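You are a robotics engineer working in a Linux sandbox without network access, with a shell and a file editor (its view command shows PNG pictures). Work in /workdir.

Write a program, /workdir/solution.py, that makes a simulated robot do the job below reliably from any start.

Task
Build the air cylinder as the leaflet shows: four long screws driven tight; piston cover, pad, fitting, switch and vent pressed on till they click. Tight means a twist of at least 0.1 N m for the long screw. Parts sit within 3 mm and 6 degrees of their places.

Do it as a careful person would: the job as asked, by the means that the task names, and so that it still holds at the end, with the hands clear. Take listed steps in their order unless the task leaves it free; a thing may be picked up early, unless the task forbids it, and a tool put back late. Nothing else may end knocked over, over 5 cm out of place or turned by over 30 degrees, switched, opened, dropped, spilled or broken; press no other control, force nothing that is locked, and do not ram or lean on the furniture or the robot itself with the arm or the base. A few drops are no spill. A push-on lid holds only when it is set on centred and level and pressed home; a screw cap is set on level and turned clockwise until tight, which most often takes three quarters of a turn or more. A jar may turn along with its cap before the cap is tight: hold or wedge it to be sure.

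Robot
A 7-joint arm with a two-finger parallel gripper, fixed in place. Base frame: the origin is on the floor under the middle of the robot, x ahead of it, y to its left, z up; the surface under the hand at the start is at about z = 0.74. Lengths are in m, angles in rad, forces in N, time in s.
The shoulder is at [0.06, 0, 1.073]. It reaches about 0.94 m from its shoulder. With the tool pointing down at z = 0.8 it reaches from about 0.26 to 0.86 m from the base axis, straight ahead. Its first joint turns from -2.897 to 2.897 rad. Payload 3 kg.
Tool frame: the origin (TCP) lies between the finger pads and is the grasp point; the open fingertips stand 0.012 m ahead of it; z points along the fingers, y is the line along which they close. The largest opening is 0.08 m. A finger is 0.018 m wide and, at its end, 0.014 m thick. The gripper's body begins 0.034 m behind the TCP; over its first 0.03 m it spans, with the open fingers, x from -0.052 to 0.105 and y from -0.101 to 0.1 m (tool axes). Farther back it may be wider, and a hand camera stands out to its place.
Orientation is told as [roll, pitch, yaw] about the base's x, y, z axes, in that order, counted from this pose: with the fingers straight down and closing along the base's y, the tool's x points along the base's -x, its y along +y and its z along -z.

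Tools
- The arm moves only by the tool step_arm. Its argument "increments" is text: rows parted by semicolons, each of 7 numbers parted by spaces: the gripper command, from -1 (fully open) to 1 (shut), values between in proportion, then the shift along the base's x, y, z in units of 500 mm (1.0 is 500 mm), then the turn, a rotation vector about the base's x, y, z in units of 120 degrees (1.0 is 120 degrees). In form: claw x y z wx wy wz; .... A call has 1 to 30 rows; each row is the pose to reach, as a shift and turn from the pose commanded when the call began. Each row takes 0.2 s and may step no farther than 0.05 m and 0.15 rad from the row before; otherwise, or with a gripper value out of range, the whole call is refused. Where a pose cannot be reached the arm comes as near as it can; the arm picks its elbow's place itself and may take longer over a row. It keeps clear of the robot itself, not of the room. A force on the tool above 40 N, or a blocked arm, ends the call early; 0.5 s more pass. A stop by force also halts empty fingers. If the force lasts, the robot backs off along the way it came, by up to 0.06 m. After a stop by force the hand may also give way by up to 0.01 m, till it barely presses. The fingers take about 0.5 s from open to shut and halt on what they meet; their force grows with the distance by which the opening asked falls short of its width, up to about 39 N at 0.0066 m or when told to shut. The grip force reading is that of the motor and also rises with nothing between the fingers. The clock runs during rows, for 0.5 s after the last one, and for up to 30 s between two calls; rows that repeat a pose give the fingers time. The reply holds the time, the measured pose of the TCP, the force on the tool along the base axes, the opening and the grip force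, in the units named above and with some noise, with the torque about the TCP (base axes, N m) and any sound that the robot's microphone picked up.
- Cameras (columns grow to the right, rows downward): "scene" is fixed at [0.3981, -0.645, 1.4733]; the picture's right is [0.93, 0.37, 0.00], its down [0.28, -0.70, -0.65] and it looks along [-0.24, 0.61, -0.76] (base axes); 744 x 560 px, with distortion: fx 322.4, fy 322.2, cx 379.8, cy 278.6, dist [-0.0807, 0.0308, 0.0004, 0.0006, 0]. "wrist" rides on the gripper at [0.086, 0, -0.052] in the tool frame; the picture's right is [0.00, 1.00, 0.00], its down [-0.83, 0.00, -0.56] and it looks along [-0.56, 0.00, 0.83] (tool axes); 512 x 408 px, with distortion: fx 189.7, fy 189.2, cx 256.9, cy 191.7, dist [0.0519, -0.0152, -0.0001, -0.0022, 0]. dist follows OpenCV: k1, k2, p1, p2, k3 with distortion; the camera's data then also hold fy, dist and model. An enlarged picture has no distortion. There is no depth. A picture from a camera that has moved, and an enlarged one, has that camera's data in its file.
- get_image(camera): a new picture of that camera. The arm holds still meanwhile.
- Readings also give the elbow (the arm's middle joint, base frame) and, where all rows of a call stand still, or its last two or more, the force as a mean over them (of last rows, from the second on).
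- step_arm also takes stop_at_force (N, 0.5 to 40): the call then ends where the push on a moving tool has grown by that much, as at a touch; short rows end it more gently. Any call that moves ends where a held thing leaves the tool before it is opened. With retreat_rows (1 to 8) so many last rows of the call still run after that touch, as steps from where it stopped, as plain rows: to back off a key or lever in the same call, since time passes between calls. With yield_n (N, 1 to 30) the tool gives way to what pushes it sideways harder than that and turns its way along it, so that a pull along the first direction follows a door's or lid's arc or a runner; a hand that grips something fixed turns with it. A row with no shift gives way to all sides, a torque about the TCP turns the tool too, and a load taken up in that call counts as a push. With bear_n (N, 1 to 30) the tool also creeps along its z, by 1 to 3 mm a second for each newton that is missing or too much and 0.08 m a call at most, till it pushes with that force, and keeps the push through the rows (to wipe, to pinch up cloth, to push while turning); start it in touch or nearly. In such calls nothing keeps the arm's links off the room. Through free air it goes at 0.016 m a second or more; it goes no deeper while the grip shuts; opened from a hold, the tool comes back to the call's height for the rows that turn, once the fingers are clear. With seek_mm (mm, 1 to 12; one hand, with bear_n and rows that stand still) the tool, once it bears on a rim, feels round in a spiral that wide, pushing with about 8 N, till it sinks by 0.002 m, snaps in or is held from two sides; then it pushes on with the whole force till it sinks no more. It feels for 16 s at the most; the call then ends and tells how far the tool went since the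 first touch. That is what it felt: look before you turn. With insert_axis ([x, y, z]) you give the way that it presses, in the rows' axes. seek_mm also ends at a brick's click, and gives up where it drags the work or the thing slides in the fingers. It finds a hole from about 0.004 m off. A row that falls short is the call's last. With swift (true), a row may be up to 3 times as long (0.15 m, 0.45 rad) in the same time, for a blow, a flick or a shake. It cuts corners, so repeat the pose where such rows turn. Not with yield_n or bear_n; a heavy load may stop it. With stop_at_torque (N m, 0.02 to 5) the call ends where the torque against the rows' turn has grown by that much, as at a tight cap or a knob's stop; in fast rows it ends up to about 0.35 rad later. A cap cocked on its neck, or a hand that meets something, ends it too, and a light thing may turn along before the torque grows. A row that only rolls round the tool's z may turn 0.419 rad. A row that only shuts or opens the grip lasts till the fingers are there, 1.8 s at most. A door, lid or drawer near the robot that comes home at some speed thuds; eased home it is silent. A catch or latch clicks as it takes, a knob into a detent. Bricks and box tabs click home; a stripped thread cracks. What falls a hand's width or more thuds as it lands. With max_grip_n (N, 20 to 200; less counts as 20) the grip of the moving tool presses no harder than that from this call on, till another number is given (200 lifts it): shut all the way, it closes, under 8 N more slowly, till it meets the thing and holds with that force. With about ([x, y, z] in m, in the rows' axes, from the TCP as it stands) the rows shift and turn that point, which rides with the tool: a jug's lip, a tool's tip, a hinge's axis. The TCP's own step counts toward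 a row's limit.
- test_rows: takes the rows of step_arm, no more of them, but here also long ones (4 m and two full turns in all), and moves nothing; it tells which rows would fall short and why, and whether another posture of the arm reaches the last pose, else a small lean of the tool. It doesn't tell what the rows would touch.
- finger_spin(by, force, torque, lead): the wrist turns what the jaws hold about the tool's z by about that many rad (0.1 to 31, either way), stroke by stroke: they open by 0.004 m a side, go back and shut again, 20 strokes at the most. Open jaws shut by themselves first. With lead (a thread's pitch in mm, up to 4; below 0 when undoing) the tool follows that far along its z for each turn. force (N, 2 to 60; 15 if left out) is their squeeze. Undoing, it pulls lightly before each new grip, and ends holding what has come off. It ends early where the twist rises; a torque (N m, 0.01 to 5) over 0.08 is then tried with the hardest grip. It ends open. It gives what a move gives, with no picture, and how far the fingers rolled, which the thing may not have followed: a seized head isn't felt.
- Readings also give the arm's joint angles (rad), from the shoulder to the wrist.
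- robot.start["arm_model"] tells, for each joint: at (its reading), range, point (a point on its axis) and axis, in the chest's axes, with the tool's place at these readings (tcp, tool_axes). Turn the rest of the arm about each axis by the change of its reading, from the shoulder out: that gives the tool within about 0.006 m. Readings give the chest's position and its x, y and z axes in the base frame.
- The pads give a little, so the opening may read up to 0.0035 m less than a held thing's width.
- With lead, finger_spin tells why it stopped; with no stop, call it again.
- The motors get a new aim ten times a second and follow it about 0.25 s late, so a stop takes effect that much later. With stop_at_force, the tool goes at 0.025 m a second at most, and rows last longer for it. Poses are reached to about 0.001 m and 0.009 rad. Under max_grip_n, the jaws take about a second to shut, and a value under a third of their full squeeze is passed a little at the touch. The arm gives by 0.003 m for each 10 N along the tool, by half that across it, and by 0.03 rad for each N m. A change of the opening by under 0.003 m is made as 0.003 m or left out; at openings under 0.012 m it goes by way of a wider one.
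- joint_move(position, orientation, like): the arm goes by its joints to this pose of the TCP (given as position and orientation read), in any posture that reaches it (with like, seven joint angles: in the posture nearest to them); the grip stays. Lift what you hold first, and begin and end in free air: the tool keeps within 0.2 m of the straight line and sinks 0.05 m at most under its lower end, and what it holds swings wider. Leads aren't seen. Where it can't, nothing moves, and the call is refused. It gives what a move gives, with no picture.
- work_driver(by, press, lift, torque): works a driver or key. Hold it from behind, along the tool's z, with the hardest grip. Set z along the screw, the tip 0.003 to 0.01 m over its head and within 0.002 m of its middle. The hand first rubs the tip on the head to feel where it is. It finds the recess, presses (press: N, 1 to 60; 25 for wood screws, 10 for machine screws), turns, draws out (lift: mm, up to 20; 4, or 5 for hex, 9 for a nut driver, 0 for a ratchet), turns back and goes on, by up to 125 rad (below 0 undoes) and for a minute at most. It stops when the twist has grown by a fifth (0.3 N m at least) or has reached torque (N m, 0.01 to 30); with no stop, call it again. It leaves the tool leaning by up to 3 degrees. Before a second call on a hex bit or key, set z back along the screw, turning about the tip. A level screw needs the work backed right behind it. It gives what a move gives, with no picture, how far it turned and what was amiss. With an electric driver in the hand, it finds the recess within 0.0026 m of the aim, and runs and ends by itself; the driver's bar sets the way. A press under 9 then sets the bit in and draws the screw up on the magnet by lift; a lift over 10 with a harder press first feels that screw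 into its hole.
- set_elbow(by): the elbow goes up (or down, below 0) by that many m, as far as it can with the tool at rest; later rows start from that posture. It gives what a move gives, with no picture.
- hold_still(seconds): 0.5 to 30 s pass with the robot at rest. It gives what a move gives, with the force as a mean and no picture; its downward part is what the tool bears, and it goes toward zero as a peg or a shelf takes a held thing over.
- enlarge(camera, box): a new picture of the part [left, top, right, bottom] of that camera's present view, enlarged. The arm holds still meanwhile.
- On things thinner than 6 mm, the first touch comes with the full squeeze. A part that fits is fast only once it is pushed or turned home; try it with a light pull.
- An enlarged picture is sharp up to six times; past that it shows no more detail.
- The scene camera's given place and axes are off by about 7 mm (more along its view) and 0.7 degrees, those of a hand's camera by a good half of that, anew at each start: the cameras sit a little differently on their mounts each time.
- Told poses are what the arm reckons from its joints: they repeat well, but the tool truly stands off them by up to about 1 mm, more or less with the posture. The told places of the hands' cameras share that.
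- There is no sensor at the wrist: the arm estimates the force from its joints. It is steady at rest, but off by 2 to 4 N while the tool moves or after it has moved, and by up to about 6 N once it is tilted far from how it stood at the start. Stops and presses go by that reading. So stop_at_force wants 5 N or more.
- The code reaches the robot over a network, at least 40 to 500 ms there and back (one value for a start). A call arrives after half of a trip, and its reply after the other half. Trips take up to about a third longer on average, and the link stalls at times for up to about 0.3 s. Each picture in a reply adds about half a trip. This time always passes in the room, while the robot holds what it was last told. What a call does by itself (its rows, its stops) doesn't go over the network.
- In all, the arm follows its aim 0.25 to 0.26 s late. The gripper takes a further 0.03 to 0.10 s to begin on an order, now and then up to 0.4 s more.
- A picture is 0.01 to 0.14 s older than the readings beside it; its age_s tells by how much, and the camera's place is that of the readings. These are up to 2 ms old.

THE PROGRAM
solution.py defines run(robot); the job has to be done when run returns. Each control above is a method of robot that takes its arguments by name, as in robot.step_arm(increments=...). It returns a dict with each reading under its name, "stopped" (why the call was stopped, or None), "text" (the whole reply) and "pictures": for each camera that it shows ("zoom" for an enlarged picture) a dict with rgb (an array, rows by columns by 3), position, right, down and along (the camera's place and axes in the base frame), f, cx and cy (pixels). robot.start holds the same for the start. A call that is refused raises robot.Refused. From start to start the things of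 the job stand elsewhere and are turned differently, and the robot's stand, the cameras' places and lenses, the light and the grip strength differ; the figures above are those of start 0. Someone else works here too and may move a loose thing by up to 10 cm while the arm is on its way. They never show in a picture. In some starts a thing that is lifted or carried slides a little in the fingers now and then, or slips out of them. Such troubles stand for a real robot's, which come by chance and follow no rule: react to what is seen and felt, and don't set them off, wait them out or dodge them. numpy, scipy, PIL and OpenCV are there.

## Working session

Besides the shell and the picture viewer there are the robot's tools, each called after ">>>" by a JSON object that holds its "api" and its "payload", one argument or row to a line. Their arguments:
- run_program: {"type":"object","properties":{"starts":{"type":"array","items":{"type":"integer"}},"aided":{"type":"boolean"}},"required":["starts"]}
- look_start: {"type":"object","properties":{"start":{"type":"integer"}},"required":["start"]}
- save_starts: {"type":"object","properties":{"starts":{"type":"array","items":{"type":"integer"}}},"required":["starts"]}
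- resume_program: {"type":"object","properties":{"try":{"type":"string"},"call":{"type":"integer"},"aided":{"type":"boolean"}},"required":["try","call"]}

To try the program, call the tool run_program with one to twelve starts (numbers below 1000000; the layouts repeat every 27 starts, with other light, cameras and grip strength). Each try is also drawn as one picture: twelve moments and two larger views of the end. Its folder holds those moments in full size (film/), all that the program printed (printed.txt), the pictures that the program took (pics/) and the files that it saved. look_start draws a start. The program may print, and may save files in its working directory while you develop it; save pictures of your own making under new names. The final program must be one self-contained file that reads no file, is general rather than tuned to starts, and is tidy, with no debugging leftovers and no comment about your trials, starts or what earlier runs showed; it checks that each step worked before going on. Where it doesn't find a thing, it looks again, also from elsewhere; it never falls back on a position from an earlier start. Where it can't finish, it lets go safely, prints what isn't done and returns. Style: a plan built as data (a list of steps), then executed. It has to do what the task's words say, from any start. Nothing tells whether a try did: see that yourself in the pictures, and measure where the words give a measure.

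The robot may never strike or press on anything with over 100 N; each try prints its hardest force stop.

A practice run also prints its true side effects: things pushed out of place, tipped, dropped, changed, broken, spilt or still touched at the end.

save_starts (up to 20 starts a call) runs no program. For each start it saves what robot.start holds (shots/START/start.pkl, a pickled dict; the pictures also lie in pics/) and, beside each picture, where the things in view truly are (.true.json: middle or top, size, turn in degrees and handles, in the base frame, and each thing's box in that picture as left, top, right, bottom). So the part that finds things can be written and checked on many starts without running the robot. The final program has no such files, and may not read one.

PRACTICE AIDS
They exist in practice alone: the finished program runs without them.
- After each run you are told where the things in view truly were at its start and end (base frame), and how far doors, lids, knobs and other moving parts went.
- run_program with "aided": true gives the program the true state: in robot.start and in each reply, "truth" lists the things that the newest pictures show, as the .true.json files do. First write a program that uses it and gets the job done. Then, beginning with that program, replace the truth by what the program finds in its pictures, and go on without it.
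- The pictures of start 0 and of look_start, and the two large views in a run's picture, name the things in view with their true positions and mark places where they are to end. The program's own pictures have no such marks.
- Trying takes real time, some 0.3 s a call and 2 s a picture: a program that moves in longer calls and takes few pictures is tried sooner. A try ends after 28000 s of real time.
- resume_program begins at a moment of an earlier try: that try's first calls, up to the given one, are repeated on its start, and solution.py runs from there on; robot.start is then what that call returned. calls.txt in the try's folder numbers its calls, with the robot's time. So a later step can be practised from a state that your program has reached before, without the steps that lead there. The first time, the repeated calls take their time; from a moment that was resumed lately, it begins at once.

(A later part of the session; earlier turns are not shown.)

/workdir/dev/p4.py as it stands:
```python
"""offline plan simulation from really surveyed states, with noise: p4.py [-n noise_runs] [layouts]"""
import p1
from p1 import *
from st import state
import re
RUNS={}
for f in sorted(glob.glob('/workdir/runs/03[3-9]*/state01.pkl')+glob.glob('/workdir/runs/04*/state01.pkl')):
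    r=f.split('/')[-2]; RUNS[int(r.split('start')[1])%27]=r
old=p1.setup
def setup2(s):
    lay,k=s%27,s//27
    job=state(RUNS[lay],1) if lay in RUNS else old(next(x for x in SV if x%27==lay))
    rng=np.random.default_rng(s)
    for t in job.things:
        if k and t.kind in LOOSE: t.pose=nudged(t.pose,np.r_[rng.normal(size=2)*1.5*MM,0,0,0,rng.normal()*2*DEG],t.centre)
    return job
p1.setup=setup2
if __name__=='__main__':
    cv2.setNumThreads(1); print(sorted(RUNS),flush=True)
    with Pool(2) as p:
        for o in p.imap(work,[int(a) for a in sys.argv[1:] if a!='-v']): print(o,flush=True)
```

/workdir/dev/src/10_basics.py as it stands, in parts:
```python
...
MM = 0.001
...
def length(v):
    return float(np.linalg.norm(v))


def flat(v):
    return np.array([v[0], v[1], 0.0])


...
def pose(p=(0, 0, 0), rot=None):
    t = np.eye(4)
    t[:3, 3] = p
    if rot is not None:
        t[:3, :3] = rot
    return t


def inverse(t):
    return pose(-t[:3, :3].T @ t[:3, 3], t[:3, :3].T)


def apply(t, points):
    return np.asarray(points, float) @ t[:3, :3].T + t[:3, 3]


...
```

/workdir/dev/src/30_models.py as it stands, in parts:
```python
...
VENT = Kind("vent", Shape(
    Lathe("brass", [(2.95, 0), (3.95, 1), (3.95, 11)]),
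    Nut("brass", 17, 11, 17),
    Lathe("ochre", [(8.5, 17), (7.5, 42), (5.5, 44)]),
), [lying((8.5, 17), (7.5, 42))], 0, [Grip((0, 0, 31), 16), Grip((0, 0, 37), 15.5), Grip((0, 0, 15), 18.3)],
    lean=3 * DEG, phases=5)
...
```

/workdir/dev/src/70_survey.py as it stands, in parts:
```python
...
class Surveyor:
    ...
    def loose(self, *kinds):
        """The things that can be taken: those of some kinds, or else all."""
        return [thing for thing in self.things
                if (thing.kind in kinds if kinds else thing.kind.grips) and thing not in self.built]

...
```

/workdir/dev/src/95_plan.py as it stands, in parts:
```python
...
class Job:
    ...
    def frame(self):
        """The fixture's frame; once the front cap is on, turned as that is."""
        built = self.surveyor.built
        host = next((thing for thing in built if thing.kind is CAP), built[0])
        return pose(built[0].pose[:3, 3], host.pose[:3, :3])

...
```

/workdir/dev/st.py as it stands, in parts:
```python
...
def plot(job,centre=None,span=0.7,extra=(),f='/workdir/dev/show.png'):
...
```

```bash
cd /workdir; cat dev/src/80_grasp.py dev/src/90_skills.py
```

```text
# ---------------------------------------------------------------- planning a grasp

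RELEASE_GAP = 3.5 * MM
HEADROOM = 0.12
ARM_ROOM = 12 * MM
MOST_SLANT = 43 * DEG
FALL_COST = 30
# The room kept round the hand, the gap between each open finger and the thing, and the cost of so little room.
CLEARANCES = [(14 * MM, 7 * MM, 0.0), (6 * MM, 6 * MM, 0.6), (3 * MM, 4 * MM, 1.5), (1 * MM, 3 * MM, 3.5)]
ROOMY = CLEARANCES[:-1]
SIGHT_LINE = unit(np.array([-86.0, 0, 55]))     # from the camera to the fingers, in the tool's frame
TILTS = np.array([tool_axes(0, tilt * DEG) for tilt in range(-180, 180, 5)])


@dataclass
class Seat:
    """Where a thing is to go."""
    poses: list                 # any of these will do
    most_fall: float            # how far it may slide down to there by itself
    mouth: float = BENCH_Z      # the height of the rim or pin that guides it
    work: tuple = ()            # the things by which the camera aims
    firm: bool = False          # the mouth bears being felt for


@dataclass
class Grasp:
    """A way to put the fingers round a thing."""
    grip: Grip
    tool: np.ndarray
    hold: np.ndarray            # the thing's pose in the tool's frame once the fingers are shut
    cost: float


@dataclass
class Stance:
    """A pose of the tool that the arm can take, and how much there is against it."""
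    tool: np.ndarray
    joints: np.ndarray
    cost: float
    opening: float
    fall: float = 0.0           # how far above its seat the held thing has to be let go


@dataclass
class Transfer:
    """A way to take a thing and to set it down."""
    thing: Thing
    grasp: Grasp
    pick: Stance
    place: Stance

    @property
    def cost(self):
        return self.pick.cost + self.place.cost


def levelled(thing):
    """A thing's pose without a lean that is too slight to be real."""
    if angle_between(thing.pose[:3, 2], UP) > 2.5 * DEG:
        return thing.pose
    return nudged(thing.pose, np.r_[0, 0, 0, np.cross(thing.pose[:3, 2], UP)], thing.centre)


def grasps(thing, yaw):
    """The ways to put the fingers round a thing from above, beginning at a yaw if it stands and is round."""
    rest = levelled(thing)
    first = heading(turn(UP * yaw)[:, 0] @ rest[:3, :3] if thing.upright else rest[2, :3])
    for rank, grip in enumerate(thing.kind.grips):
        point, (least, most) = apply(rest, np.array(grip.point) * MM), np.sin(np.array(grip.tilts) * DEG)
        for spin in np.array(grip.spins or range(0, 360, 15 if thing.upright else 180)) * DEG:
            turned = rest @ pose(rot=turn(UP * (first + spin)))
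            facing, held = (rest[:3, :3] @ turn(UP * spin), rest) if grip.spins else (turned[:3, :3], turned)
            for rot in facing @ TILTS:
                if rot[2, 2] < -np.cos(MOST_SLANT) and least < rot[2, 0] < most and abs(rot[2, 1]) < 0.4:
                    tips = 12 * MM * rot[2, 2] - 9 * MM * abs(rot[2, 0])
                    tool = at_height(pose(point - 3 * MM * rot[:, 2], rot), point[2] - grip.depth * MM - tips)
                    hold = inverse(tool) @ held
                    end_on = not thing.upright and abs(hold[:3, 2] @ SIGHT_LINE) > 0.92
                    yield Grasp(grip, tool, hold, 0.3 * rank + 2 * (1 + rot[2, 2]) + 2 * end_on)


def fingertips_on(point, yaw, tilt, side=0.0):
    """The tool's pose with the lowest edge of the fingertips on a point, which may lie to one side."""
    return pose(point, tool_axes(yaw, tilt)) @ pose([9 * MM * np.sign(tilt), side, -12 * MM])


def is_covered(thing, things):
    """Whether another loose thing lies on a thing."""
    lifted = np.vstack([thing.skin + UP * lift for lift in (8 * MM, 16 * MM)])
    return any(other is not thing and other.kind.grips and other.centre[2] > thing.centre[2] + 2 * MM
               and other.distance(lifted).min() < -2 * MM for other in things)


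class Planner:
    """Chooses grasps with which the hand keeps clear of everything, where it takes a thing and where it sets it."""

    def __init__(self, chain, things):
        self.chain, self.things = chain, things
        self.veer = 0.0             # the yaw liked best, counted from the line from the shoulder to the tool

    def liked_yaw(self, place):
        return heading(place - self.chain.shoulder) + self.veer

    def wryness(self, tool):
        return 0.12 * abs(wrap(heading(tool[:3, 1]) - np.pi / 2 - self.liked_yaw(tool[:3, 3])))

    def stance(self, tool, cost, opening, points, fall=0.0):
        """The stance at a pose from which the tool can also go straight up; None if there is none."""
        for joints in self.chain.postures(tool):
            room = arm_room(self.chain, joints, points)
            higher = self.chain.solve(shifted(tool, UP * HEADROOM), joints)
            if room > ARM_ROOM and higher is not None and np.abs(higher - joints).max() < 1.2:
                strain = max(self.chain.strain(joints), self.chain.strain(higher))
                return Stance(tool, joints, cost + 1.5 * strain + max(0.0, 2 - room / 0.02), opening, fall)
        return None

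    def best_stance(self, tools, opening, points, most_fall):
        """The best stance among some poses for a hand that may stop short of them by most_fall."""
        options = []
        for tool in tools:
            near, falls = around(points, tool[:3, 3], 0.2), []
            for margin, _, cost in reversed(CLEARANCES):
                fall = lift_needed(tool, opening, near, margin)
                if fall > most_fall:
                    break
                falls.append((cost + FALL_COST * fall + self.wryness(tool), fall, shifted(tool, UP * fall)))
            options += sorted(falls, key=itemgetter(0))[:1]
        best = None
        for cost, fall, tool in sorted(options, key=itemgetter(0)):
            if best and best.cost < cost + 0.25:
                break
            stance = self.stance(tool, cost, opening, points, fall)
            best = stance if stance and (not best or stance.cost < best.cost) else best
        return best

    def place(self, grip, hold, seat, points):
        """The best stance for setting a held thing in a seat, or None."""
        tools = [tool for tool in np.array(seat.poses) @ inverse(hold) if tool[2, 2] < 0.1]
        return self.best_stance(tools, grip.width * MM + 2 * RELEASE_GAP, points, max(0.0, seat.most_fall - 1.5 * MM))

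    def pushing(self, thing, opening, scene, slack):
        """The best stance with the fingertips on a thing's top, or within some slack above it; or None."""
        top = flat(thing.centre) + UP * thing.skin[:, 2].max()
        for tilts in [0], [-30, 30], [-62, -70, 78]:
            tools = [fingertips_on(top, yaw * DEG, tilt * DEG) for yaw, tilt in product(range(0, 360, 15), tilts)]
            stance = self.best_stance(tools, opening, obstacles(scene, thing), slack)
            if stance:
                return stance
        return None

    def picks(self, thing, points, clearances):
        """The grasps that keep clear of the points, the best first, each with the opening for it."""
        near, own = around(points, thing.centre, 0.2 + thing.kind.shape.radius), tops(thing.skin)
        near[near[:, 2] < thing.skin[:, 2].min() + 2 * MM, 2] -= 2.5 * MM      # what it rests on needs little margin

        def fitted(grasp, margin, gap, cost):
            opening = min(grasp.grip.width * MM + 2 * gap, WIDE_OPEN)
            lift = lift_needed(grasp.tool, opening, near, margin)
            if lift < (grasp.grip.depth - 2) * MM:
                lift = max(lift, lift_needed(grasp.tool, opening, own, 0.3 * MM))
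            if lift < (grasp.grip.depth - 2) * MM:
                tool = shifted(grasp.tool, UP * lift)
                return replace(grasp, tool=tool, hold=inverse(tool) @ grasp.tool @ grasp.hold,
                               cost=grasp.cost + cost + lift / 0.01), opening
            return None

        queue = [(grasp.cost + self.wryness(grasp.tool), number, grasp, None)
                 for number, grasp in enumerate(grasps(thing, self.liked_yaw(thing.centre)))]
        heapify(queue)
        while queue:
            cost, number, grasp, opening = heappop(queue)
            if opening:
                yield grasp, opening
            elif self.chain.may_reach(grasp.tool) and fitted(grasp, *clearances[-1]):
                grasp, opening = next(filter(None, (fitted(replace(grasp, cost=cost), *room) for room in clearances)))
                heappush(queue, (grasp.cost, number, grasp, opening))

    def can_take(self, thing, points, clearances):
        return any(self.stance(grasp.tool, 0.0, opening, points)
                   for grasp, opening in self.picks(thing, points, clearances))

    def transfer(self, thing, seat, scene, clearances=ROOMY):
        """The best way to bring a thing to a seat among the things of a scene, or None."""
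        points, places, best = obstacles(scene, thing), {}, None
        for grasp, opening in [] if is_covered(thing, scene) else self.picks(thing, points, clearances):
            grip, hold = grasp.grip, grasp.hold
            if best and grasp.cost + FALL_COST * best.place.fall + 0.25 > best.cost:
                break
            key = (grip, *np.round(hold[:3, 3] / (2 * MM)), *np.round(hold[:3, :3].ravel() * 30))
            if key not in places:
                places[key] = hold, self.place(grip, hold, seat, points)
            like, place = places[key]
            if place and (not best or grasp.cost + place.cost + 0.25 < best.cost):
                pick = self.stance(grasp.tool, grasp.cost, opening, points)
                if pick and (not best or pick.cost + place.cost < best.cost):
                    best = Transfer(thing, grasp, pick, replace(place, tool=place.tool @ like @ inverse(hold)))
        return best

    def best_transfer(self, things, seat, scene, clearances=ROOMY):
        """The best way to bring any one of some things to a seat, or None."""
        transfers = [self.transfer(thing, seat, scene, clearances) for thing in things]
        return min(filter(None, transfers), key=attrgetter("cost"), default=None)


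# ---------------------------------------------------------------- handling the parts

# The spread of a held thing's pose along and about the tool's axes.
STEADY = [1.2 * MM, 0.6 * MM, 1.2 * MM, 0.01, 0.02, 0.01]
TURNED = [1.5 * MM, 0.6 * MM, 1.5 * MM, 0.01, 0.07, 0.01]
SLID = [6 * MM, 0.6 * MM, 6 * MM, 0.02, 0.12, 0.02]
SLID_STRAIGHT = [2 * MM, 0.6 * MM, 6 * MM, 0.01, 0.01, 0.01]
# What may have become of a hold since it was last seen: how much speaks against that, how far the thing has tipped
# about the line of the fingers, and the spread from there. A screw tips along the line of sight, where it doesn't show.
CHANGES = [(0.02, 0.0, STEADY), (0.04, 0.0, TURNED), (0.07, 0.0, SLID), (0.09, 0.2, SLID), (0.09, -0.2, SLID)]
SCREW_CHANGES = [(0.02, 0.0, STEADY), (0.07, 0.0, SLID_STRAIGHT)]
# How many mm beside the aim a part is set on one try after another: across and along the line of the fingers.
DITHER = [(0, 0), (0, 0), (2.2, 0), (-2.2, 0), (0, 1.5), (0, -1.5), (4.5, 0), (-4.5, 0)]


def measure_hold(load, grasp, view, work):
    """A held thing as a view shows it, still as it was gripped or else changed: (share of edges borne out, thing)."""
    between, fits = view.tool @ pose(UP * 3 * MM), []
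    changes = [(load.pose, *change) for change in (SCREW_CHANGES if load.kind is SCREW else CHANGES)]
    for hold, doubt, tip, spread in [(grasp.hold, 0.0, 0.0, STEADY), *changes]:
        start = Thing(load.kind, nudged(view.tool @ hold, np.r_[0, 0, 0, tip * between[:3, 1]], between[:3, 3]))
        held, support = measure(start, [view], [*spread, grasp.grip.squash], work, between)
        fits.append((support - doubt, held))
    NOTE("  holds", fits=[fit[0] for fit in fits])
    return max(fits, key=itemgetter(0))


class Hand:
    """Takes things, carries them and sets them down, by what the camera shows and the arm feels."""

    def __init__(self, surveyor, planner):
        self.surveyor, self.planner = surveyor, planner
        self.pilot, self.camera = surveyor.pilot, surveyor.camera
        self.arm, self.things = self.pilot.arm, surveyor.things
        self.taken = None           # the transfer by which the load was taken

    def look(self, points, margin):
        view = self.camera.look(points, margin)
        self.arm.tool = view.tool
        return view

    def lower(self, goal, speed=0.025, force=8):
        """Goes to a pose unless it meets something. Returns by how much it stays above it."""
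        self.arm.move(goal, speed=speed, stop_at_force=force)
        return self.arm.tool[2, 3] - goal[2, 3]

    def sink(self, goal):
        """Lowers the load; a rim that it meets may steer it aside. Returns by how much it stays above the goal."""
        short, before = self.lower(goal), 1.0
        while 1.5 * MM < short < before - 0.7 * MM:
            short, before = self.lower(shifted(self.arm.tool, -UP * short), 0.015, 12), short
        return short

    def withdraw(self, least=0.06):
        """Rises till the fingers are above what stands near them."""
        tool = self.arm.tool
        top = around(obstacles(self.things), tool[:3, 3], 0.03)[:, 2].max(initial=0)
        goals = [shifted(tool, UP * 0.02), shifted(tool, UP * max(least, top + 0.035 - tool[2, 3]))]
        if not self.arm.move(*goals, speed=[0.05, 0.15]):
            self.arm.move(goals[-1], speed=0.05)

    def updated(self, way, planned):
        """The pose planned for taking or dragging a thing, now that it has been seen anew. It has to be clear still."""
        thing, pick = way.thing, way.pick
        change = np.r_[thing.centre - planned.centre, UP * wrap(thing.yaw - planned.yaw)]
        tool = nudged(pick.tool, change, planned.centre)
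        if (thing not in self.things or length(change[:3]) > 10 * MM or abs(change[5]) > 10 * DEG
                or abs(thing.pose[2, 2] - planned.pose[2, 2]) > 0.1
                or lift_needed(tool, pick.opening, obstacles(self.things, thing), 0.0) > 3 * MM):
            raise Trouble(f"things about the {thing.kind.name} are not where they were")
        return tool

    def approach(self, way):
        """Comes to just above a thing, with a look at its surroundings and a close one at itself.
        Returns the pose to go down to."""
        thing, pick, pilot, surveyor = way.thing, way.pick, self.pilot, self.surveyor
        planned = copy(thing)
        tall = [other.skin for other in surveyor.loose(*LOOSE)
                if other.centre[2] > BENCH_Z + 15 * MM and other.distance(thing.centre) < 0.2]
        self.arm.aim_fingers(pick.opening)
        pilot.travel(pilot.raised(shifted(pick.tool, UP * HEADROOM), Pilot.CRUISE), pick.joints)
        above = self.look(np.vstack([thing.skin, *tall]), 0.08)
        surveyor.review(above)
        pilot.travel(shifted(self.updated(way, planned), UP * 0.04), pick.joints)
        surveyor.pinpoint(thing, above, self.look(thing.skin, 10 * MM))
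        tool = self.updated(way, planned)
        clear = np.clip(thing.skin[:, 2].max() + 18 * MM - tool[2, 3], 10 * MM, 0.04)
        pilot.travel(shifted(tool, UP * clear), pick.joints)
        return tool

    def take(self, transfer):
        thing, grip, arm, pilot = transfer.thing, transfer.grasp.grip, self.arm, self.pilot
        short = self.lower(self.approach(transfer))
        if short < 2.5 * MM:
            arm.fingers(grip.closed * MM)
        NOTE("grip", thing.kind.name, short=short / MM, opening=arm.opening / MM, width=transfer.grasp.grip.width)
        self.taken, pilot.grip = replace(transfer, pick=replace(transfer.pick, tool=arm.tool)), grip
        if not (pilot.holds() and -5 < arm.opening / MM - grip.width < 3):
            arm.fingers(transfer.pick.opening)
            self.withdraw()
            self.surveyor.fallen.add(thing.kind)
            self.surveyor.revisit(thing)
            raise Trouble(f"the fingers did not close on the {thing.kind.name} as they should")
        self.things.remove(thing)
        pilot.load = Thing(thing.kind, transfer.grasp.hold)
        lifted = shifted(arm.tool, UP * 0.03)
        pilot.require(arm.move(lifted, pilot.raised(lifted, Pilot.CRUISE), speed=[0.06, 0.2]))

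    def drag(self, drag):
        """Slides a thing along the bench, and looks where it has come to lie."""
        thing, arm = drag.thing, self.arm
        tool = self.approach(drag)
        push = arm.force[2] + 6
        self.lower(shifted(tool, UP * 4 * MM), force=6)
        self.lower(shifted(tool, -UP * 5 * MM), speed=0.01, force=6)
        for _ in range(4):
            if arm.force[2] < push:
                arm.move(shifted(arm.tool, -UP * MM), speed=0.015)
        start = arm.tool
        NOTE("bearing", force=arm.force)
        arm.move(*[start @ step for step in drag.path], speed=0.035, stop_at_force=20)
        thing.pose = at_height(arm.tool, start[2, 3]) @ inverse(start) @ thing.pose
        NOTE("dragged", thing.kind.name, height=(start[2, 3] - tool[2, 3]) / MM, push=push, force=arm.force, went=(arm.tool[:3, 3] - start[:3, 3]) / MM)
        self.withdraw()
        self.look_after(thing, 6 * MM)

    def look_after(self, thing, doubt):
        """Looks where a thing has come to rest."""
        self.surveyor.confirm([thing], [self.look(thing.skin, 10 * doubt)], resting_spread(thing.kind, doubt))

    def let_go(self, opening, thing):
        """Opens the fingers and rises. Returns the thing, which is taken to be at its pose."""
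        self.arm.fingers(opening)
        self.pilot.load = None
        self.things.append(thing)
        self.withdraw()
        return thing

    def lay_down(self, stance):
        """Sets the load down by feel, and looks where it has come to lie."""
        tool = shifted(stance.tool, -UP * stance.fall)
        self.pilot.travel(shifted(tool, UP * (0.025 + self.rack_depth())), stance.joints)
        self.sink(tool)
        self.pilot.require_load()
        laid = Thing(self.pilot.load.kind, tool @ self.taken.grasp.hold)
        self.look_after(self.let_go(stance.opening, laid), 4 * MM)

    def rack_depth(self):
        """How far the load reached down into the furniture that it was taken from."""
        thing = self.taken.thing
        racks = [other.skin[:, 2].max() for other in self.things
                 if other.kind in FURNITURE and other.distance(thing.skin).min() < -3 * MM]
        return max(racks, default=BENCH_Z) - BENCH_Z

    def work_shift(self, view, work, screen):
        """How far a view shows the work from where it is known to be, which is the arm's own error there."""
        return fit_edges([Sighting(view, thing.kind.shape, lambda x, t=thing.pose: shifted(t, x),
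                                   in_line([screen] + [other for other in work if other is not thing], thing, view))
                          for thing in work], [MM, MM, MM])[0] if work else np.zeros(3)

    def aim(self, goal, work):
        """Measures the load in the fingers and the work under it, in one picture. Returns the pose
        of the tool that brings the load to its goal."""
        self.pilot.require_load()
        load, grasp = self.pilot.load, self.taken.grasp
        view = self.look(np.vstack([self.pilot.load_skin(self.arm.tool), Thing(load.kind, goal).skin]), 15 * MM)
        support, held = measure_hold(load, grasp, view, work)
        shift = self.work_shift(view, work, held)
        NOTE("aim", support=support, moved=(apply(inverse(view.tool), held.centre) - apply(grasp.hold, load.kind.shape.centre)) / MM, turned=angle_between((view.tool @ grasp.hold)[:3, 2], held.pose[:3, 2]) / DEG, shift=shift / MM, view=view, things=[held] + [Thing(t.kind, shifted(t.pose, shift)) for t in work])
        if support < 0.16:
            raise Trouble(f"the {load.kind.name} is not to be made out in the fingers")
        load.pose = inverse(view.tool) @ held.pose
        rot = goal[:3, :3] if load.kind.folds else turn_between(held.pose[:3, 2], goal[:3, 2]) @ held.pose[:3, :3]
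        return pose(goal[:3, 3] + shift, rot) @ inverse(load.pose)

    def bring(self, seat, place=None):
        """Carries the load to just above the mouth of a seat. Returns the stance for letting go, as aimed."""
        for _ in range(3):
            kind, hold = self.pilot.load.kind, self.pilot.load.pose
            place = place or self.planner.place(self.pilot.grip, hold, seat, obstacles(self.things))
            if not place:
                raise Trouble(f"the {kind.name} cannot be set down as it is held")
            seated = shifted(place.tool, -UP * place.fall)
            goal = Thing(kind, seated @ hold)
            bottom, girth = goal.skin[:, 2].min(), np.linalg.norm((goal.skin - goal.pose[:3, 3])[:, :2], axis=1).max()
            top = around(obstacles(seat.work), goal.pose[:3, 3], girth + 2 * MM)[:, 2].max(initial=seat.mouth)
            high, low = top + 25 * MM - bottom, max(seat.mouth + 8 * MM - bottom, place.fall)
            self.pilot.travel(shifted(seated, UP * high), place.joints)
            tool = self.aim(goal.pose, seat.work)
            if length(tool[:3, 3] - seated[:3, 3]) < 8 * MM and angle_between(tool[:3, 2], seated[:3, 2]) < 5 * DEG:
                way_down = shifted(tool, UP * (high - 12 * MM)), shifted(tool, UP * low)
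                if self.arm.move(*way_down, speed=0.025, stop_at_force=12):
                    return replace(place, tool=shifted(self.aim(goal.pose, seat.work), UP * place.fall))
                self.pilot.require_load()
            place = None
        raise Trouble(f"the {kind.name} does not stay put in the fingers")

    def line_up(self, tool):
        """Moves level till the tool is straight above a pose."""
        apart = inverse(tool) @ at_height(self.arm.tool, tool[2, 3])
        if length(apart[:3, 3]) > 0.3 * MM or length(rotvec_of(apart[:3, :3])) > 0.3 * DEG:
            self.arm.move(at_height(tool, max(self.arm.tool[2, 3] - 3 * MM, tool[2, 3])), speed=0.02)

    def set_down(self, seat, place=None):
        """Sets the load in a seat, far enough for it to be guided the rest of the way. Returns the thing."""
        for across, along in np.array(DITHER) * MM:
            aimed = self.bring(seat, place)
            line = unit(flat(aimed.tool[:3, 1]))
            tool = shifted(aimed.tool, across * np.cross(line, UP) + along * line)
            self.line_up(tool)
            start = self.arm.tool
            short = self.sink(tool)
            NOTE("lowered", short=short / MM, fall=aimed.fall / MM, force=self.arm.force)
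            allowed = np.clip(seat.most_fall - aimed.fall, 1.5 * MM, 4 * MM if seat.firm else None)
            if seat.firm and short > min(allowed, 2.5 * MM) and self.pilot.holds():
                self.arm.bear_down(8, seek_mm=4)
                short = self.arm.tool[2, 3] - tool[2, 3]
                NOTE("felt", short=short / MM, aside=(self.arm.tool[:3, 3] - tool[:3, 3]) @ turn(UP * (heading(tool[:3, 1]) - np.pi / 2)) / MM, force=self.arm.force)
            self.pilot.require_load()
            if short < allowed:
                return self.let_go(aimed.opening, Thing(self.pilot.load.kind, seat.poses[0]))
            self.arm.move(at_height(self.arm.tool, start[2, 3]), speed=0.05)
            place = None
        raise Trouble(f"the {self.pilot.load.kind.name} does not go in")

    def locate(self, thing, work, reach):
        """Looks for a thing at its pose and up to a height above it. Returns it as seen, or None."""
        view = self.look(np.vstack([thing.skin, thing.skin + UP * reach]), 20 * MM)
        shift, best, most = self.work_shift(view, work, thing), None, 0.15
        for lift in np.arange(0, reach + MM, 4 * MM):
            score, seen = verified(Thing(thing.kind, shifted(thing.pose, shift + UP * lift)), [view],
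                                   [0.7 * MM, 0.7 * MM, 1.5 * MM, 0.03, 0.03, 0.03], work)
            score *= 1.25 if lift == 0 else 1
            if score > most:
                best, most = Thing(thing.kind, shifted(seen.pose, -shift)), score
        NOTE("locate", thing.kind.name, score=most, off=((best or thing).centre - thing.centre) / MM, lean=angle_between((best or thing).pose[:3, 2], UP) / DEG, yaw=wrap((best or thing).yaw - thing.yaw) / DEG, shift=shift / MM, view=view, things=[Thing(thing.kind, shifted((best or thing).pose, shift))])
        return best

    def touch(self, stance, above):
        """Lowers the fingertips on a thing that may stand some way above its seat, and pushes it lightly.
        Returns how far above its seat they find it."""
        seated = shifted(stance.tool, -UP * stance.fall)
        self.arm.aim_fingers(stance.opening)
        self.pilot.travel(shifted(seated, UP * (above + 8 * MM)), stance.joints)
        self.lower(stance.tool if stance.fall else shifted(seated, -UP * 9 * MM), force=12)
        NOTE("touch", height=(self.arm.tool[2, 3] - seated[2, 3]) / MM, fall=stance.fall / MM, force=self.arm.force)
        return self.arm.tool[2, 3] - seated[2, 3]

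    def press(self, force):
        """Pushes down, a little harder each time, till there is a click. Returns whether there was one."""
        for _ in range(10):
            if "snap" in self.arm.sounds or self.arm.force[2] > force:
                break
            if not self.arm.move(shifted(self.arm.tool, -UP * 3 * MM), speed=0.015):
                break
            NOTE("pressing", z=(self.arm.tool[2, 3] - BENCH_Z) / MM, force=self.arm.force)
        return "snap" in self.arm.sounds

    def drive(self):
        """Feels for the recess under the driver's tip and bears on it, which runs the driver till
        its clutch clicks. Returns where the tip was then, or None if there was no click."""
        arm, slack = self.arm, self.arm.twist
        arm.sounds = ""
        arm.bear_down(16, seek_mm=4)
        for _ in range(4):
            if "click" not in arm.sounds:
                arm.bear_down(18)
        tip = apply(arm.tool @ self.pilot.load.pose, UP * BIT_TIP * MM)
        self.draw_out(tip, slack)
        return tip if "click" in arm.sounds else None

    def draw_out(self, tip, slack):
        """Lifts the bit out of the recess, after giving way to the twist that would wedge it there."""
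        arm = self.arm
        for _ in range(6):
            twist = arm.twist - slack
            NOTE("draw out", twist=twist, force=arm.force, z=arm.tool[2, 3] / MM)
            if abs(twist) > 0.15:
                arm.move(nudged(arm.tool, np.r_[np.zeros(5), np.clip(0.07 * twist, -0.05, 0.05)], tip))
            elif arm.move(shifted(arm.tool, UP * 12 * MM), speed=0.02, stop_at_force=25):
                break
        self.pilot.require(arm.move(shifted(arm.tool, UP * 0.025), speed=0.04))
```

```bash
cd /workdir; cat dev/src/70_survey.py; cat dev/p1.py; cat dev/p4.out; ls runs | tail -50
```

```text
# ---------------------------------------------------------------- surveying the bench

class Surveyor:
    """Keeps the list of things on the bench in step with what the camera shows."""
    LEAST_SCORE = 0.13              # below this a thing isn't where it was
    FAIR_SCORE = 0.22               # enough for a thing that is found in a close view
    SURE_SCORE = 0.32

    def __init__(self, pilot, camera):
        self.pilot, self.camera, self.things = pilot, camera, pilot.things
        self.fixture = None
        self.built = []             # the fixture and what has been put on it
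        self.fallen = set()         # the kinds of which a thing may have fallen over
        self.outline = None         # of the bench

    def loose(self, *kinds):
        """The things that can be taken: those of some kinds, or else all."""
        return [thing for thing in self.things
                if (thing.kind in kinds if kinds else thing.kind.grips) and thing not in self.built]

    def inside(self, spots):
        """How far spots lie within the bench's outline."""
        return np.array([cv2.pointPolygonTest(self.outline, tuple(spot[:2]), True) for spot in spots])

    def others(self, thing):
        return [other for other in self.things if other is not thing]

    def look_from(self, place, points, yaw):
        """A view of the points from a place, or from as near to it as the arm gets."""
        chain, target = self.pilot.chain, np.mean(points, 0)
        home = flat(chain.shoulder) + 0.48 * unit(flat(place - chain.shoulder)) + UP * place[2]
        for share in np.linspace(0, 1, 6):
            tool = self.camera.facing(place + share * (home - place), target, yaw)
            postures = chain.postures(tool)
            if postures and chain.strain(postures[0]) < 1.5:
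                self.pilot.travel(tool, postures[0])
                return self.camera.look(points)
        raise Trouble("the camera cannot get there")

    def find_fixture(self):
        """Looks down from above, and goes on toward the side where more of the bench shows."""
        shoulder = self.pilot.chain.shoulder
        yaw = heading(self.pilot.arm.tool[:3, 3] - shoulder)
        for stride in (0.6, 0.5, 0.4, 0.35, 0.3, 0.25):
            middle = pose(flat(shoulder) + UP * BENCH_Z, turn(UP * yaw)) @ pose([0.55, 0, 0])
            corners = apply(middle, [[x, y, 0] for x in (-0.24, 0.24) for y in (-0.36, 0.36)])
            view = self.look_from(apply(middle, [-0.02, 0, 0.52]), corners, yaw)
            sweep = Sweep([view], middle, (0.42, 0.5))
            for score, thing in findings(FIXTURE, sweep)[:1]:
                if score > 0.3 and view.shows(thing.skin).mean() > 0.6:
                    return thing
            right, left = np.array_split(sweep.layer("bench", 0), 2)
            yaw += stride if left.sum() > right.sum() else -stride
        raise Trouble("the fixture is not to be seen")

    def whole_bench(self):
        """The middle of the stretch to be searched, and its reach to either side."""
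        return self.fixture.pose @ pose([0, 0.05, 0]), (0.72, 0.36)

    def overviews(self, height=0.5, depth=0.0):
        """Views of the whole bench, from a row of places above it."""
        frame = self.fixture.pose
        views, row = [], np.linspace(-0.48, 0.48, 6)
        for k, x in enumerate(row if apply(inverse(frame), self.pilot.arm.tool[:3, 3])[0] < 0 else row[::-1]):
            corners = apply(frame, [[0.85 * x + dx, y, 0] for dx in (-0.3, 0.3) for y in (-0.22, 0.36)])
            place = apply(frame, [x, depth + (0.06 if k % 2 else -0.08), height])
            views.append(self.look_from(place, corners, heading(frame[:3, 1])))
        return views

    def calibrate(self):
        """Finds the fixture and, from several sides of it, how the camera sits. Returns overviews."""
        self.fixture = self.find_fixture()
        centre, corners = self.fixture.centre, self.fixture.skin[::20]
        out = unit(flat(centre - self.pilot.chain.shoulder))
        close = [self.look_from(centre + UP * 0.31 - out * back, corners, heading(out) + yaw)
                 for back, yaw in [(0.0, 100 * DEG), (0.16, 10 * DEG), (0.02, -80 * DEG)]]
        wide = self.overviews()
        sightings = []
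        for view in close + wide:
            if view.shows(self.fixture.skin).mean() > 0.9:
                seen, support = measure(self.fixture, [view], [8 * MM, 8 * MM, 5 * MM, 0.01, 0.01, 0.02])
                sightings += [(view, seen)] if support > 0.4 else []
        if len(sightings) < 3:
            raise Trouble("the fixture is not seen well enough to calibrate the camera")
        self.fixture = self.camera.calibrate(sightings)
        for view in wide:
            view.camera = view.camera @ self.camera.error
        return wide

    def closer_views(self, spot, reach, height):
        """Two views of the bench about a spot, from its left and its right."""
        out = unit(flat(spot - self.pilot.chain.shoulder))
        frame = pose(flat(spot) + UP * BENCH_Z, turn(UP * heading(out)))
        corners = apply(frame, [[x, y, 0] for x in (-reach, reach) for y in (-reach, reach)])
        return [self.look_from(apply(frame, [0, side * 0.25 * height, height]), corners, heading(out))
                for side in (-1, 1)]

    def leads(self, missing, sweep):
        """Spots for a closer look while kinds are missing: where they fit best, then where their paints show."""
        for kind in dict.fromkeys(missing):
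            fits = findings(kind, sweep)[:1] if kind in missing else []
            yield from (flat(thing.centre) + UP * BENCH_Z for score, thing in fits if score > self.LEAST_SCORE)
        yield from sweep.spots(missing, 3 + len(missing))

    def pick_out(self, kinds, views, middle, reach):
        """Adds the things of the listed kinds that the views show, with a closer look where
        they leave doubt. Returns the kinds that are still missing."""
        missing = list(kinds)

        def add(found):
            for thing in found:
                missing.remove(thing.kind)
                self.things.append(thing)
                self.things.extend(contents(thing, views) if thing.kind in FURNITURE else [])

        add(identify(missing, views, middle, reach, self.things, self.fallen, self.SURE_SCORE))
        for spot in self.leads(missing, Sweep(views, middle, reach, self.things, self.fallen)) if missing else []:
            close = self.closer_views(spot, 0.13, 0.34)
            add(identify(missing, close, pose(spot), (0.17, 0.17), self.things, self.fallen, self.FAIR_SCORE))
            if not missing:
                break
        return missing

    def search_bench(self, kinds, views=None):
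        """Searches the whole bench, from new places each time. Returns the kinds that are still missing."""
        for height, depth in [(0.5, 0.0), (0.44, 0.14), (0.44, -0.08)]:
            if kinds:
                views = views or self.overviews(height, depth)
                kinds = self.pick_out(kinds, views, *self.whole_bench())
                views = None
        return kinds

    def search_near(self, kinds, spot):
        spot = flat(spot) + UP * BENCH_Z
        self.pick_out(kinds, self.closer_views(spot, 0.2, 0.42), pose(spot), (0.25, 0.25))

    def survey(self):
        views = self.overviews() if self.built else self.calibrate()
        self.things[:], self.built = [self.fixture], [self.fixture]
        self.outline = Sweep(views, *self.whole_bench()).outline()[:, :2].astype(np.float32)
        missing = self.search_bench(list(FURNITURE), views)
        if missing:
            raise Trouble(f"the {missing[0].name} is not to be seen")
        self.search_bench(LOOSE, views)

    def find_again(self, thing, views, spread):
        """A thing as the views show it, with its score: where it was or, if that fits clearly better, nearby."""
        others = self.others(thing)
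        score, seen = recognised(thing, views, spread, others)
        if score < 0.28:
            sweep = Sweep(views, pose(flat(thing.centre) + UP * BENCH_Z), (0.16, 0.16), others, self.fallen)
            for finding in findings(thing.kind, sweep, 2)[:1]:
                NOTE("  nearby", thing.kind.name, here=score, there=finding[0], shift=(finding[1].centre - thing.centre) / MM)
                if finding[0] > max(self.FAIR_SCORE, 1.7 * score):
                    return finding
        return score, seen

    def confirm(self, things, views, spread):
        """Measures things anew in some views, and searches for those that aren't there any more."""
        gone = []
        for thing in things:
            score, seen = self.find_again(thing, views, spread)
            NOTE("  confirm", thing.kind.name, score=score, shift=(seen.centre - thing.centre) / MM, view=views[-1] if len(views) > 1 or score < 0.15 else None, things=[seen])
            if score > self.LEAST_SCORE:
                thing.pose = seen.pose
            else:
                gone.append(thing)
        for thing in gone:
            self.things.remove(thing)
        if gone:
            self.search_near([thing.kind for thing in gone], gone[0].centre)
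        for thing in gone:
            for found in self.loose(thing.kind):
                if length(found.centre - thing.centre) < 5 * MM:
                    thing.pose, self.things[self.things.index(found)] = found.pose, thing

    def pinpoint(self, thing, earlier, close):
        """Measures a thing in a close view and, if it has not moved since, in an earlier one."""
        spread = np.maximum(resting_spread(thing.kind, 1.5 * MM), MM)
        stayed = verified(thing, [close], spread, self.others(thing))[0] > self.LEAST_SCORE
        self.confirm([thing], [earlier, close] if stayed else [close], spread)

    def revisit(self, thing):
        """Takes a closer look at a thing and at the loose ones about it, and gives it up if it stays doubtful."""
        near = [other for other in self.loose() if other.distance(thing.centre) < 0.08]
        views, spread = self.closer_views(thing.centre, 0.16, 0.36), [3 * MM, 3 * MM, MM, 0.03, 0.03, 0.06]
        self.confirm(near, views, spread)
        if thing in self.things and verified(thing, views, spread, self.others(thing))[0] < self.SURE_SCORE:
            self.things.remove(thing)

    def review(self, view):
        """Brings the loose things that a view shows well up to date."""
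        shown = [thing for thing in self.loose() if view.shows(
            thing.skin[thing.skin[:, 2] > thing.centre[2]], in_line(self.others(thing), thing, view)).mean() > 0.7]
        self.confirm(shown, [view], [2 * MM, 2 * MM, 0.3 * MM, 0.01, 0.01, 0.03])
from lib import *
import lib, traceback
from multiprocessing import Pool
TT=pickle.load(open('dev/found/true.pkl','rb'))
tilt=lambda T:round(np.arctan2(T[2,0],-T[2,2])/DEG)
def setup(s):
    d=pickle.load(open(SV[s],'rb'))
    class R: start={**d['start'],'pictures':{'wrist':{'position':np.array(d['start']['position'])+[-.086,0,.052]}}}
    job=Job(R()); job.things+= [t for t in found(s) if t.kind not in LOOSE and t.kind is not GASKET]+[Thing(ALLK[n],p) for n,p in TT[s]]
    job.surveyor.fixture=job.things[0]; job.surveyor.built=[job.things[0]]
    job.surveyor.outline=apply(job.things[0].pose, [[-.6,-.19,0],[.6,-.19,0],[.6,.41,0],[-.6,.41,0]])[:, :2].astype(np.float32)
    return job
def work(s):
    job=setup(s); out=[]; t0=time.time(); pl=job.planner
    class H:
        def take(h,x): h.x=x
        def lay_down(h,st):
            x=h.x; old=x.thing.centre; x.thing.pose=shifted(st.tool,-UP*st.fall)@x.grasp.hold
            out.append('[aside %s %.1f/%.1f by %d]'%(x.thing.kind.name,x.pick.cost,x.place.cost,length(x.thing.centre-old)/MM))
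        def drag(h,x):
            old=copy(x.thing); x.thing.pose=x.pick.tool@x.path[-1]@inverse(x.pick.tool)@old.pose
            out.append('[DRAG %s %.1f op%d t%d by %s tw %d]'%(old.kind.name,x.pick.cost,x.pick.opening/MM,tilt(x.pick.tool),np.round(job.frame()[:3,:3].T@(x.thing.centre-old.centre)/MM)[:2],wrap(x.thing.yaw-old.yaw)/DEG))
    job.hand=H()
    try:
        ClearWays().run(job); out.append('(%.0fs)'%(time.time()-t0))
        for step in PLAN:
            if isinstance(step,Put):
                k=step.kind; seat=step.seat(job); t1=time.time()
                if not job.parts(k,seat): out.append('(no %s)'%k.name); job.things.append(Thing(k,seat.poses[0])); job.surveyor.built.append(job.things[-1]); continue
                x=job.clear_way(k,seat) or out.append('tight') or pl.best_transfer(job.parts(k,seat),seat,job.things,CLEARANCES)
                if x:
                    t=x.thing
                    if '-v' in sys.argv or x.pick.cost>3 or x.place.cost>5.5 or time.time()-t1>6: out.append('%s %.1f/%.1f t%d/%d f%d %.0fs'%(k.name[-6:],x.pick.cost,x.place.cost,tilt(x.pick.tool),tilt(x.place.tool),x.place.fall/MM,time.time()-t1))
                else: t=job.parts(k,seat)[0]; out.append('**%s NONE'%k.name)
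                t.pose=seat.poses[0]; job.surveyor.built.append(t)
                if not pl.pushing(t,step.astride*MM,job.things,0.0):
                    r=job.untangler.push_remedy(t,step.astride*MM,0.0); s2=pl.pushing(t,step.astride*MM,job.things,0.015)
                    out.append('**nopush %s slack:%s remedy:%s'%(k.name,bool(s2),r and r.thing.kind.name))
        st=Drive(BOLTS[0]); over=job.frame()@pose(np.r_[BOLTS[0],164]*MM)
        x=pl.best_transfer(job.surveyor.loose(DRIVER),Seat([over@s for s in spins_of(12)],0.0),job.things,CLEARANCES)
        out.append('driver %.1f t%d'%(x.pick.cost,tilt(x.pick.tool)) if x else '**driver NONE')
    except Exception: out.append(traceback.format_exc())
    return '%d %.0fs '%(s,time.time()-t0)+'; '.join(out)
if __name__=='__main__':
    cv2.setNumThreads(1)
    with Pool(2) as p:
        for o in p.imap(work,[int(a) for a in sys.argv[1:] if a!='-v'] or sorted(SV)): print(o,flush=True)
[1, 2, 4, 6, 7, 8, 10, 11, 12, 13, 14, 15, 16, 17, 18, 19, 20, 21, 22, 23, 24, 25, 26]
27 57s [DRAG vent 1.7 op8 t0 by [-23.  33.] tw 0]; [aside vent 1.3/0.1 by 549]; (37s); pad 3.7/0.2 t40/40 f3 0s; driver 0.2 t-15
28 33s [aside bush 0.6/0.0 by 869]; (16s); driver 0.3 t-10
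29 72s [aside vent 3.9/0.4 by 442]; (46s); itting 3.6/3.8 t-26/65 f1 2s; **nopush seal slack:True remedy:barrel; **nopush magnet slack:True remedy:barrel; driver 0.1 t0
30 64s [aside rod 2.6/0.3 by 399]; [DRAG front cap 0.2 op31 t-5 by [  5. -19.] tw 45]; (40s); itting 3.1/1.1 t-26/65 f3 2s; **nopush seal slack:True remedy:barrel; **nopush magnet slack:True remedy:barrel; nt cap 3.1/0.7 t-25/-25 f1 1s; [DRAG bush 3.3 op80 t-30 by [ -5. -58.] tw 0]; (no wiper); tight; **vent NONE; driver 0.6 t-35
31 66s [aside barrel 0.0/0.0 by 635]; [aside seal 2.0/0.1 by 440]; [DRAG wiper 6.3 op80 t25 by [-97.  26.] tw 0]; (28s); itting 3.3/1.9 t-20/70 f4 3s; driver 0.0 t0
32 60s [DRAG pad 6.6 op19 t50 by [ 15. -57.] tw 0]; (30s); itting 3.5/2.3 t-11/80 f4 2s; vent 0.7/1.4 t37/-55 f0 8s; driver 0.2 t-5
33 44s [aside magnet 0.1/0.1 by 296]; (20s); itting 4.6/1.0 t-20/70 f3 2s; driver 0.6 t-30
34 30s (11s); itting 3.5/1.1 t-15/75 f4 1s; driver 0.7 t-40
35 42s (18s); driver 0.0 t0
36 64s [aside fitting 0.4/0.1 by 159]; [aside front cap 2.1/0.1 by 508]; (40s); driver 0.1 t0
37 53s [aside rod 0.0/0.0 by 295]; (32s); itting 3.1/1.4 t-16/75 f4 1s; [DRAG pad 3.8 op80 t30 by [ 15. -57.] tw 0]; [DRAG pad 1.9 op80 t-20 by [ -5. -59.] tw 0]; driver 0.5 t-25
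38 92s [aside vent 0.7/0.0 by 524]; (65s); nt cap 3.2/0.0 t37/30 f0 1s; driver 0.0 t0
39 108s [aside fitting 1.8/0.0 by 497]; [aside barrel 0.0/0.0 by 350]; [aside vent 0.5/0.3 by 614]; (88s); driver 0.1 t0
40 77s [aside rod 0.0/0.0 by 220]; [aside rod 0.0/0.0 by 210]; (51s); driver 0.2 t-5
41 41s (20s); nt cap 3.2/0.7 t19/10 f1 1s; driver 0.1 t0
42 33s (17s); driver 0.7 t-40
43 60s [aside front cap 1.8/0.7 by 426]; [aside vent 1.1/0.5 by 406]; (42s); itting 5.2/2.6 t-11/80 f4 1s; driver 0.1 t-10
44 59s [DRAG pad 1.3 op19 t0 by [ 33. -48.] tw 0]; [DRAG vent 1.7 op8 t0 by [ 4. 40.] tw 0]; [aside vent 1.4/0.0 by 573]; (43s); nt cap 3.6/0.7 t20/20 f0 0s; driver 0.2 t-5
45 40s (12s); itting 4.9/2.6 t-11/80 f4 2s; **nopush seal slack:True remedy:barrel; **nopush magnet slack:True remedy:barrel; nt cap 3.9/1.8 t33/30 f0 0s; [DRAG pad 5.2 op80 t-5 by [-59.  -5.] tw 0]; [DRAG pad 5.0 op80 t-5 by [-59.  -5.] tw 0]; [DRAG pad 3.3 op80 t0 by [-59.  -5.] tw 0]; pad 3.0/0.0 t5/5 f0 12s; driver 0.5 t-25
46 48s [aside fitting 3.2/0.3 by 514]; [aside front cap 1.5/0.0 by 430]; (31s); itting 4.3/1.1 t-16/75 f4 2s; driver 0.5 t-30
47 36s (17s); vent 3.3/1.8 t33/-60 f0 1s; driver 0.1 t-15
48 54s [aside fitting 1.9/0.1 by 247]; (28s); **nopush seal slack:True remedy:front cap; **nopush magnet slack:True remedy:front cap; nt cap 3.2/0.8 t-29/-25 f1 1s; vent 1.0/2.8 t23/-70 f3 8s; driver 0.1 t-5
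49 125s [aside seal 0.7/0.1 by 201]; [aside barrel 0.0/0.0 by 474]; [aside vent 0.3/0.1 by 340]; (99s); nt cap 4.1/0.1 t32/25 f2 1s; driver 0.2 t-15
50 52s (19s); itting 3.6/1.3 t-16/75 f4 5s; **nopush seal slack:True remedy:barrel; vent 2.4/1.1 t23/-70 f4 10s; driver 0.1 t0
51 50s [DRAG fitting 1.7 op8 t-5 by [-50. -49.] tw 0]; [DRAG front cap 0.2 op31 t0 by [-68.  18.] tw 45]; (28s); driver 0.1 t0
52 47s (20s); itting 3.4/1.1 t-21/70 f3 2s; **nopush seal slack:True remedy:front cap; **nopush magnet slack:True remedy:front cap; driver 0.1 t0
53 48s [aside barrel 0.0/0.1 by 522]; (31s); driver 0.5 t-30
030_start30
030_start54
031_start30
032_start125
032_start31
032_start59
032_start63
032_start69
032_start97
033_start137
033_start139
033_start142
033_start145
033_start147
033_start149
033_start150
033_start151
033_start153
033_start154
033_start156
033_start157
034_start139
034_start149
034_start153
034_start157
034_start163
034_start168
034_start170
034_start173
034_start175
034_start185
034_start186
034_start187
035_start157
036_start185
037_start204
037_start205
037_start206
037_start207
037_start208
037_start209
037_start210
037_start211
037_start212
037_start213
037_start214
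037_start215
038_start208
039_start208
040_start208
```

```bash
cd /workdir; export OMP_NUM_THREADS=1 OPENBLAS_NUM_THREADS=1; cat dev/st.py; cat > dev/q1.py <<'E'
import p4
from p4 import *
import st
job=setup2(30)
F=job.frame()
for t in job.things:
    print(t.kind.name, np.round(apply(inverse(F),t.centre)/MM), 'reach %.3f'%length(flat(t.centre-job.arm.chain.shoulder)), round(t.pose[2,2],2))
v=job.surveyor.loose(VENT)[0]
st.plot(job,v.centre,0.25)
E
cd /workdir; python3 dev/q1.py; timeout 500 python3 dev/p4.py 3 57 84 111
```

```text
"""offline loader of saved states, and a top-down plot"""
from lib import *
def state(run,n):
    d=pickle.load(open(f'/workdir/runs/{run}/state{n:02d}.pkl','rb'))
    class R: start=d['start']; Refused=Exception
    job=Job(R()); sv=job.surveyor; cam=sv.camera
    job.things+=[Thing(ALLK[k],p) for k,p in d['things']]; sv.built.extend(job.things[i] for i in d['built']); sv.fixture=sv.built[0]; sv.outline=d['outline']
    cam.told_mount,cam.error,cam.bench=d['told_mount'],d['error'],d['bench']
    return job
def plot(job,centre=None,span=0.7,extra=(),f='/workdir/dev/show.png'):
    F=job.surveyor.fixture.pose; B=inverse(F); c=np.array([0,.08,0]) if centre is None else apply(B,centre)
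    W=1200; s=W/(2*span); H=700; im=np.full((H,W,3),255,np.uint8)
    px=lambda P:np.c_[W/2+(apply(B,P)[:,0]-c[0])*s,H/2-(apply(B,P)[:,1]-c[1])*s].astype(int)
    pts=np.vstack([t.skin for t in job.things]+list(extra)); o=np.argsort(pts[:,2]); pts=pts[o]
    col=cv2.applyColorMap(np.clip((pts[:,2]-BENCH_Z)/0.12*255,0,255).astype(np.uint8)[:,None],cv2.COLORMAP_JET)[:,0]
    for p,k in zip(px(pts),col): cv2.circle(im,tuple(p),max(1,int(s*0.002)),tuple(map(int,k)),-1)
    for t in job.things: cv2.putText(im,t.kind.name,tuple(px(t.centre[None])[0]),0,.45,(0,0,0),1)
    cv2.polylines(im,[px(np.c_[job.surveyor.outline,np.full(len(job.surveyor.outline),BENCH_Z)])],True,(0,0,0))
    cv2.circle(im,tuple(px(job.arm.chain.shoulder[None])[0]),8,(0,0,255),-1)
    for r in (.3,.75,.85): cv2.circle(im,tuple(px(job.arm.chain.shoulder[None])[0]),int(r*s),(150,150,255),1)
    cv2.imwrite(f,im)
import json
from PIL import Image
def zoom(run,n,job,opening=0.08):
    z=json.load(open(f'/workdir/runs/{run}/pics/{n:03d}_zoom.json')); z['rgb']=np.array(Image.open(f'/workdir/runs/{run}/pics/{n:03d}_zoom.png').convert('RGB'))
    cam=job.surveyor.camera; t=told_pose(z)
    return View(z,t@cam.error,t@inverse(cam.told_mount),opening,cam.bench)
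def zooms(run): return sorted(int(os.path.basename(f)[:3]) for f in glob.glob(f'/workdir/runs/{run}/pics/*_zoom.png'))
import os
fixture [ 0.  0. 22.] reach 0.613 1.0
leaflet [ 68. 300. 132.] reach 0.913 0.5
cap holder [165. -75.   6.] reach 0.650 1.0
screw rack [297. -30.  29.] reach 0.777 1.0
switch rack [-306.   36.   12.] reach 0.577 1.0
driver rack [351.  72.  35.] reach 0.885 1.0
gasket holder [-161.  -90.    9.] reach 0.468 1.0
leaflet [ 67. 449. 132.] reach 1.051 0.5
long screw [237. -32.  76.] reach 0.731 1.0
long screw [277. -31.  76.] reach 0.761 1.0
long screw [317. -30.  76.] reach 0.792 1.0
long screw [357. -29.  75.] reach 0.824 1.0
switch [-232.   23.   36.] reach 0.567 1.0
electric driver [308.  66. 117.] reach 0.850 1.0
hand driver [390.  72. 141.] reach 0.914 1.0
rod [-176.  324.   14.] reach 0.872 -0.08
seal [-250.  222.    5.] reach 0.764 1.0
magnet [ -56. -110.    5.] reach 0.490 1.0
seal [-147.   80.    5.] reach 0.637 1.0
spring [-161.   -1.   22.] reach 0.555 1.0
bumper [-287.  -45.    5.] reach 0.496 1.0
gasket [-161.  -90.   19.] reach 0.469 1.0
barrel [  72. -120.   51.] reach 0.554 1.0
front cap [ 241. -120.   13.] reach 0.676 1.0
bush [446. -45.  12.] reach 0.886 1.0
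piston cover [-338. -140.    5.] reach 0.404 1.0
pad [ 404. -137.   12.] reach 0.801 1.0
fitting [-489.  -39.    9.] reach 0.540 -0.02
vent [-411.    9.    9.] reach 0.564 -0.04
[1, 2, 4, 6, 7, 8, 10, 11, 12, 13, 14, 15, 16, 17, 18, 19, 20, 21, 22, 23, 24, 25, 26]
3 55s [aside rod 2.6/0.3 by 398]; [DRAG front cap 0.2 op31 t-5 by [  5. -19.] tw 45]; [DRAG vent 3.7 op8 t5 by [ 18. -68.] tw 0]; (33s); itting 3.1/1.1 t-26/65 f3 2s; **nopush seal slack:True remedy:barrel; **nopush magnet slack:True remedy:barrel; [DRAG bush 3.4 op80 t-30 by [ 15. -57.] tw 0]; (no wiper); driver 0.6 t-35
57 54s [aside rod 2.6/0.3 by 398]; [DRAG front cap 0.2 op31 t-5 by [  5. -19.] tw 45]; [DRAG vent 3.7 op8 t5 by [ 18. -68.] tw 0]; (33s); itting 3.1/1.1 t-26/65 f3 2s; **nopush seal slack:True remedy:barrel; **nopush magnet slack:True remedy:barrel; [DRAG bush 3.3 op80 t-30 by [ 15. -57.] tw 0]; (no wiper); driver 0.6 t-35
84 53s [aside rod 2.5/0.4 by 395]; [DRAG front cap 0.2 op31 t-5 by [  5. -19.] tw 45]; [DRAG vent 3.7 op8 t5 by [ -6. -70.] tw 0]; (33s); **nopush seal slack:True remedy:barrel; **nopush magnet slack:True remedy:barrel; [DRAG bush 3.9 op80 t30 by [ 15. -57.] tw 0]; (no wiper); driver 0.6 t-35
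111 53s [aside rod 2.6/0.3 by 397]; [DRAG front cap 0.2 op31 t-5 by [  5. -19.] tw 45]; [DRAG vent 3.7 op8 t5 by [ 18. -68.] tw 0]; (33s); itting 3.1/1.1 t-26/65 f3 2s; **nopush seal slack:True remedy:barrel; **nopush magnet slack:True remedy:barrel; [DRAG bush 3.3 op80 t-30 by [ 15. -57.] tw 0]; (no wiper); driver 0.6 t-35
```

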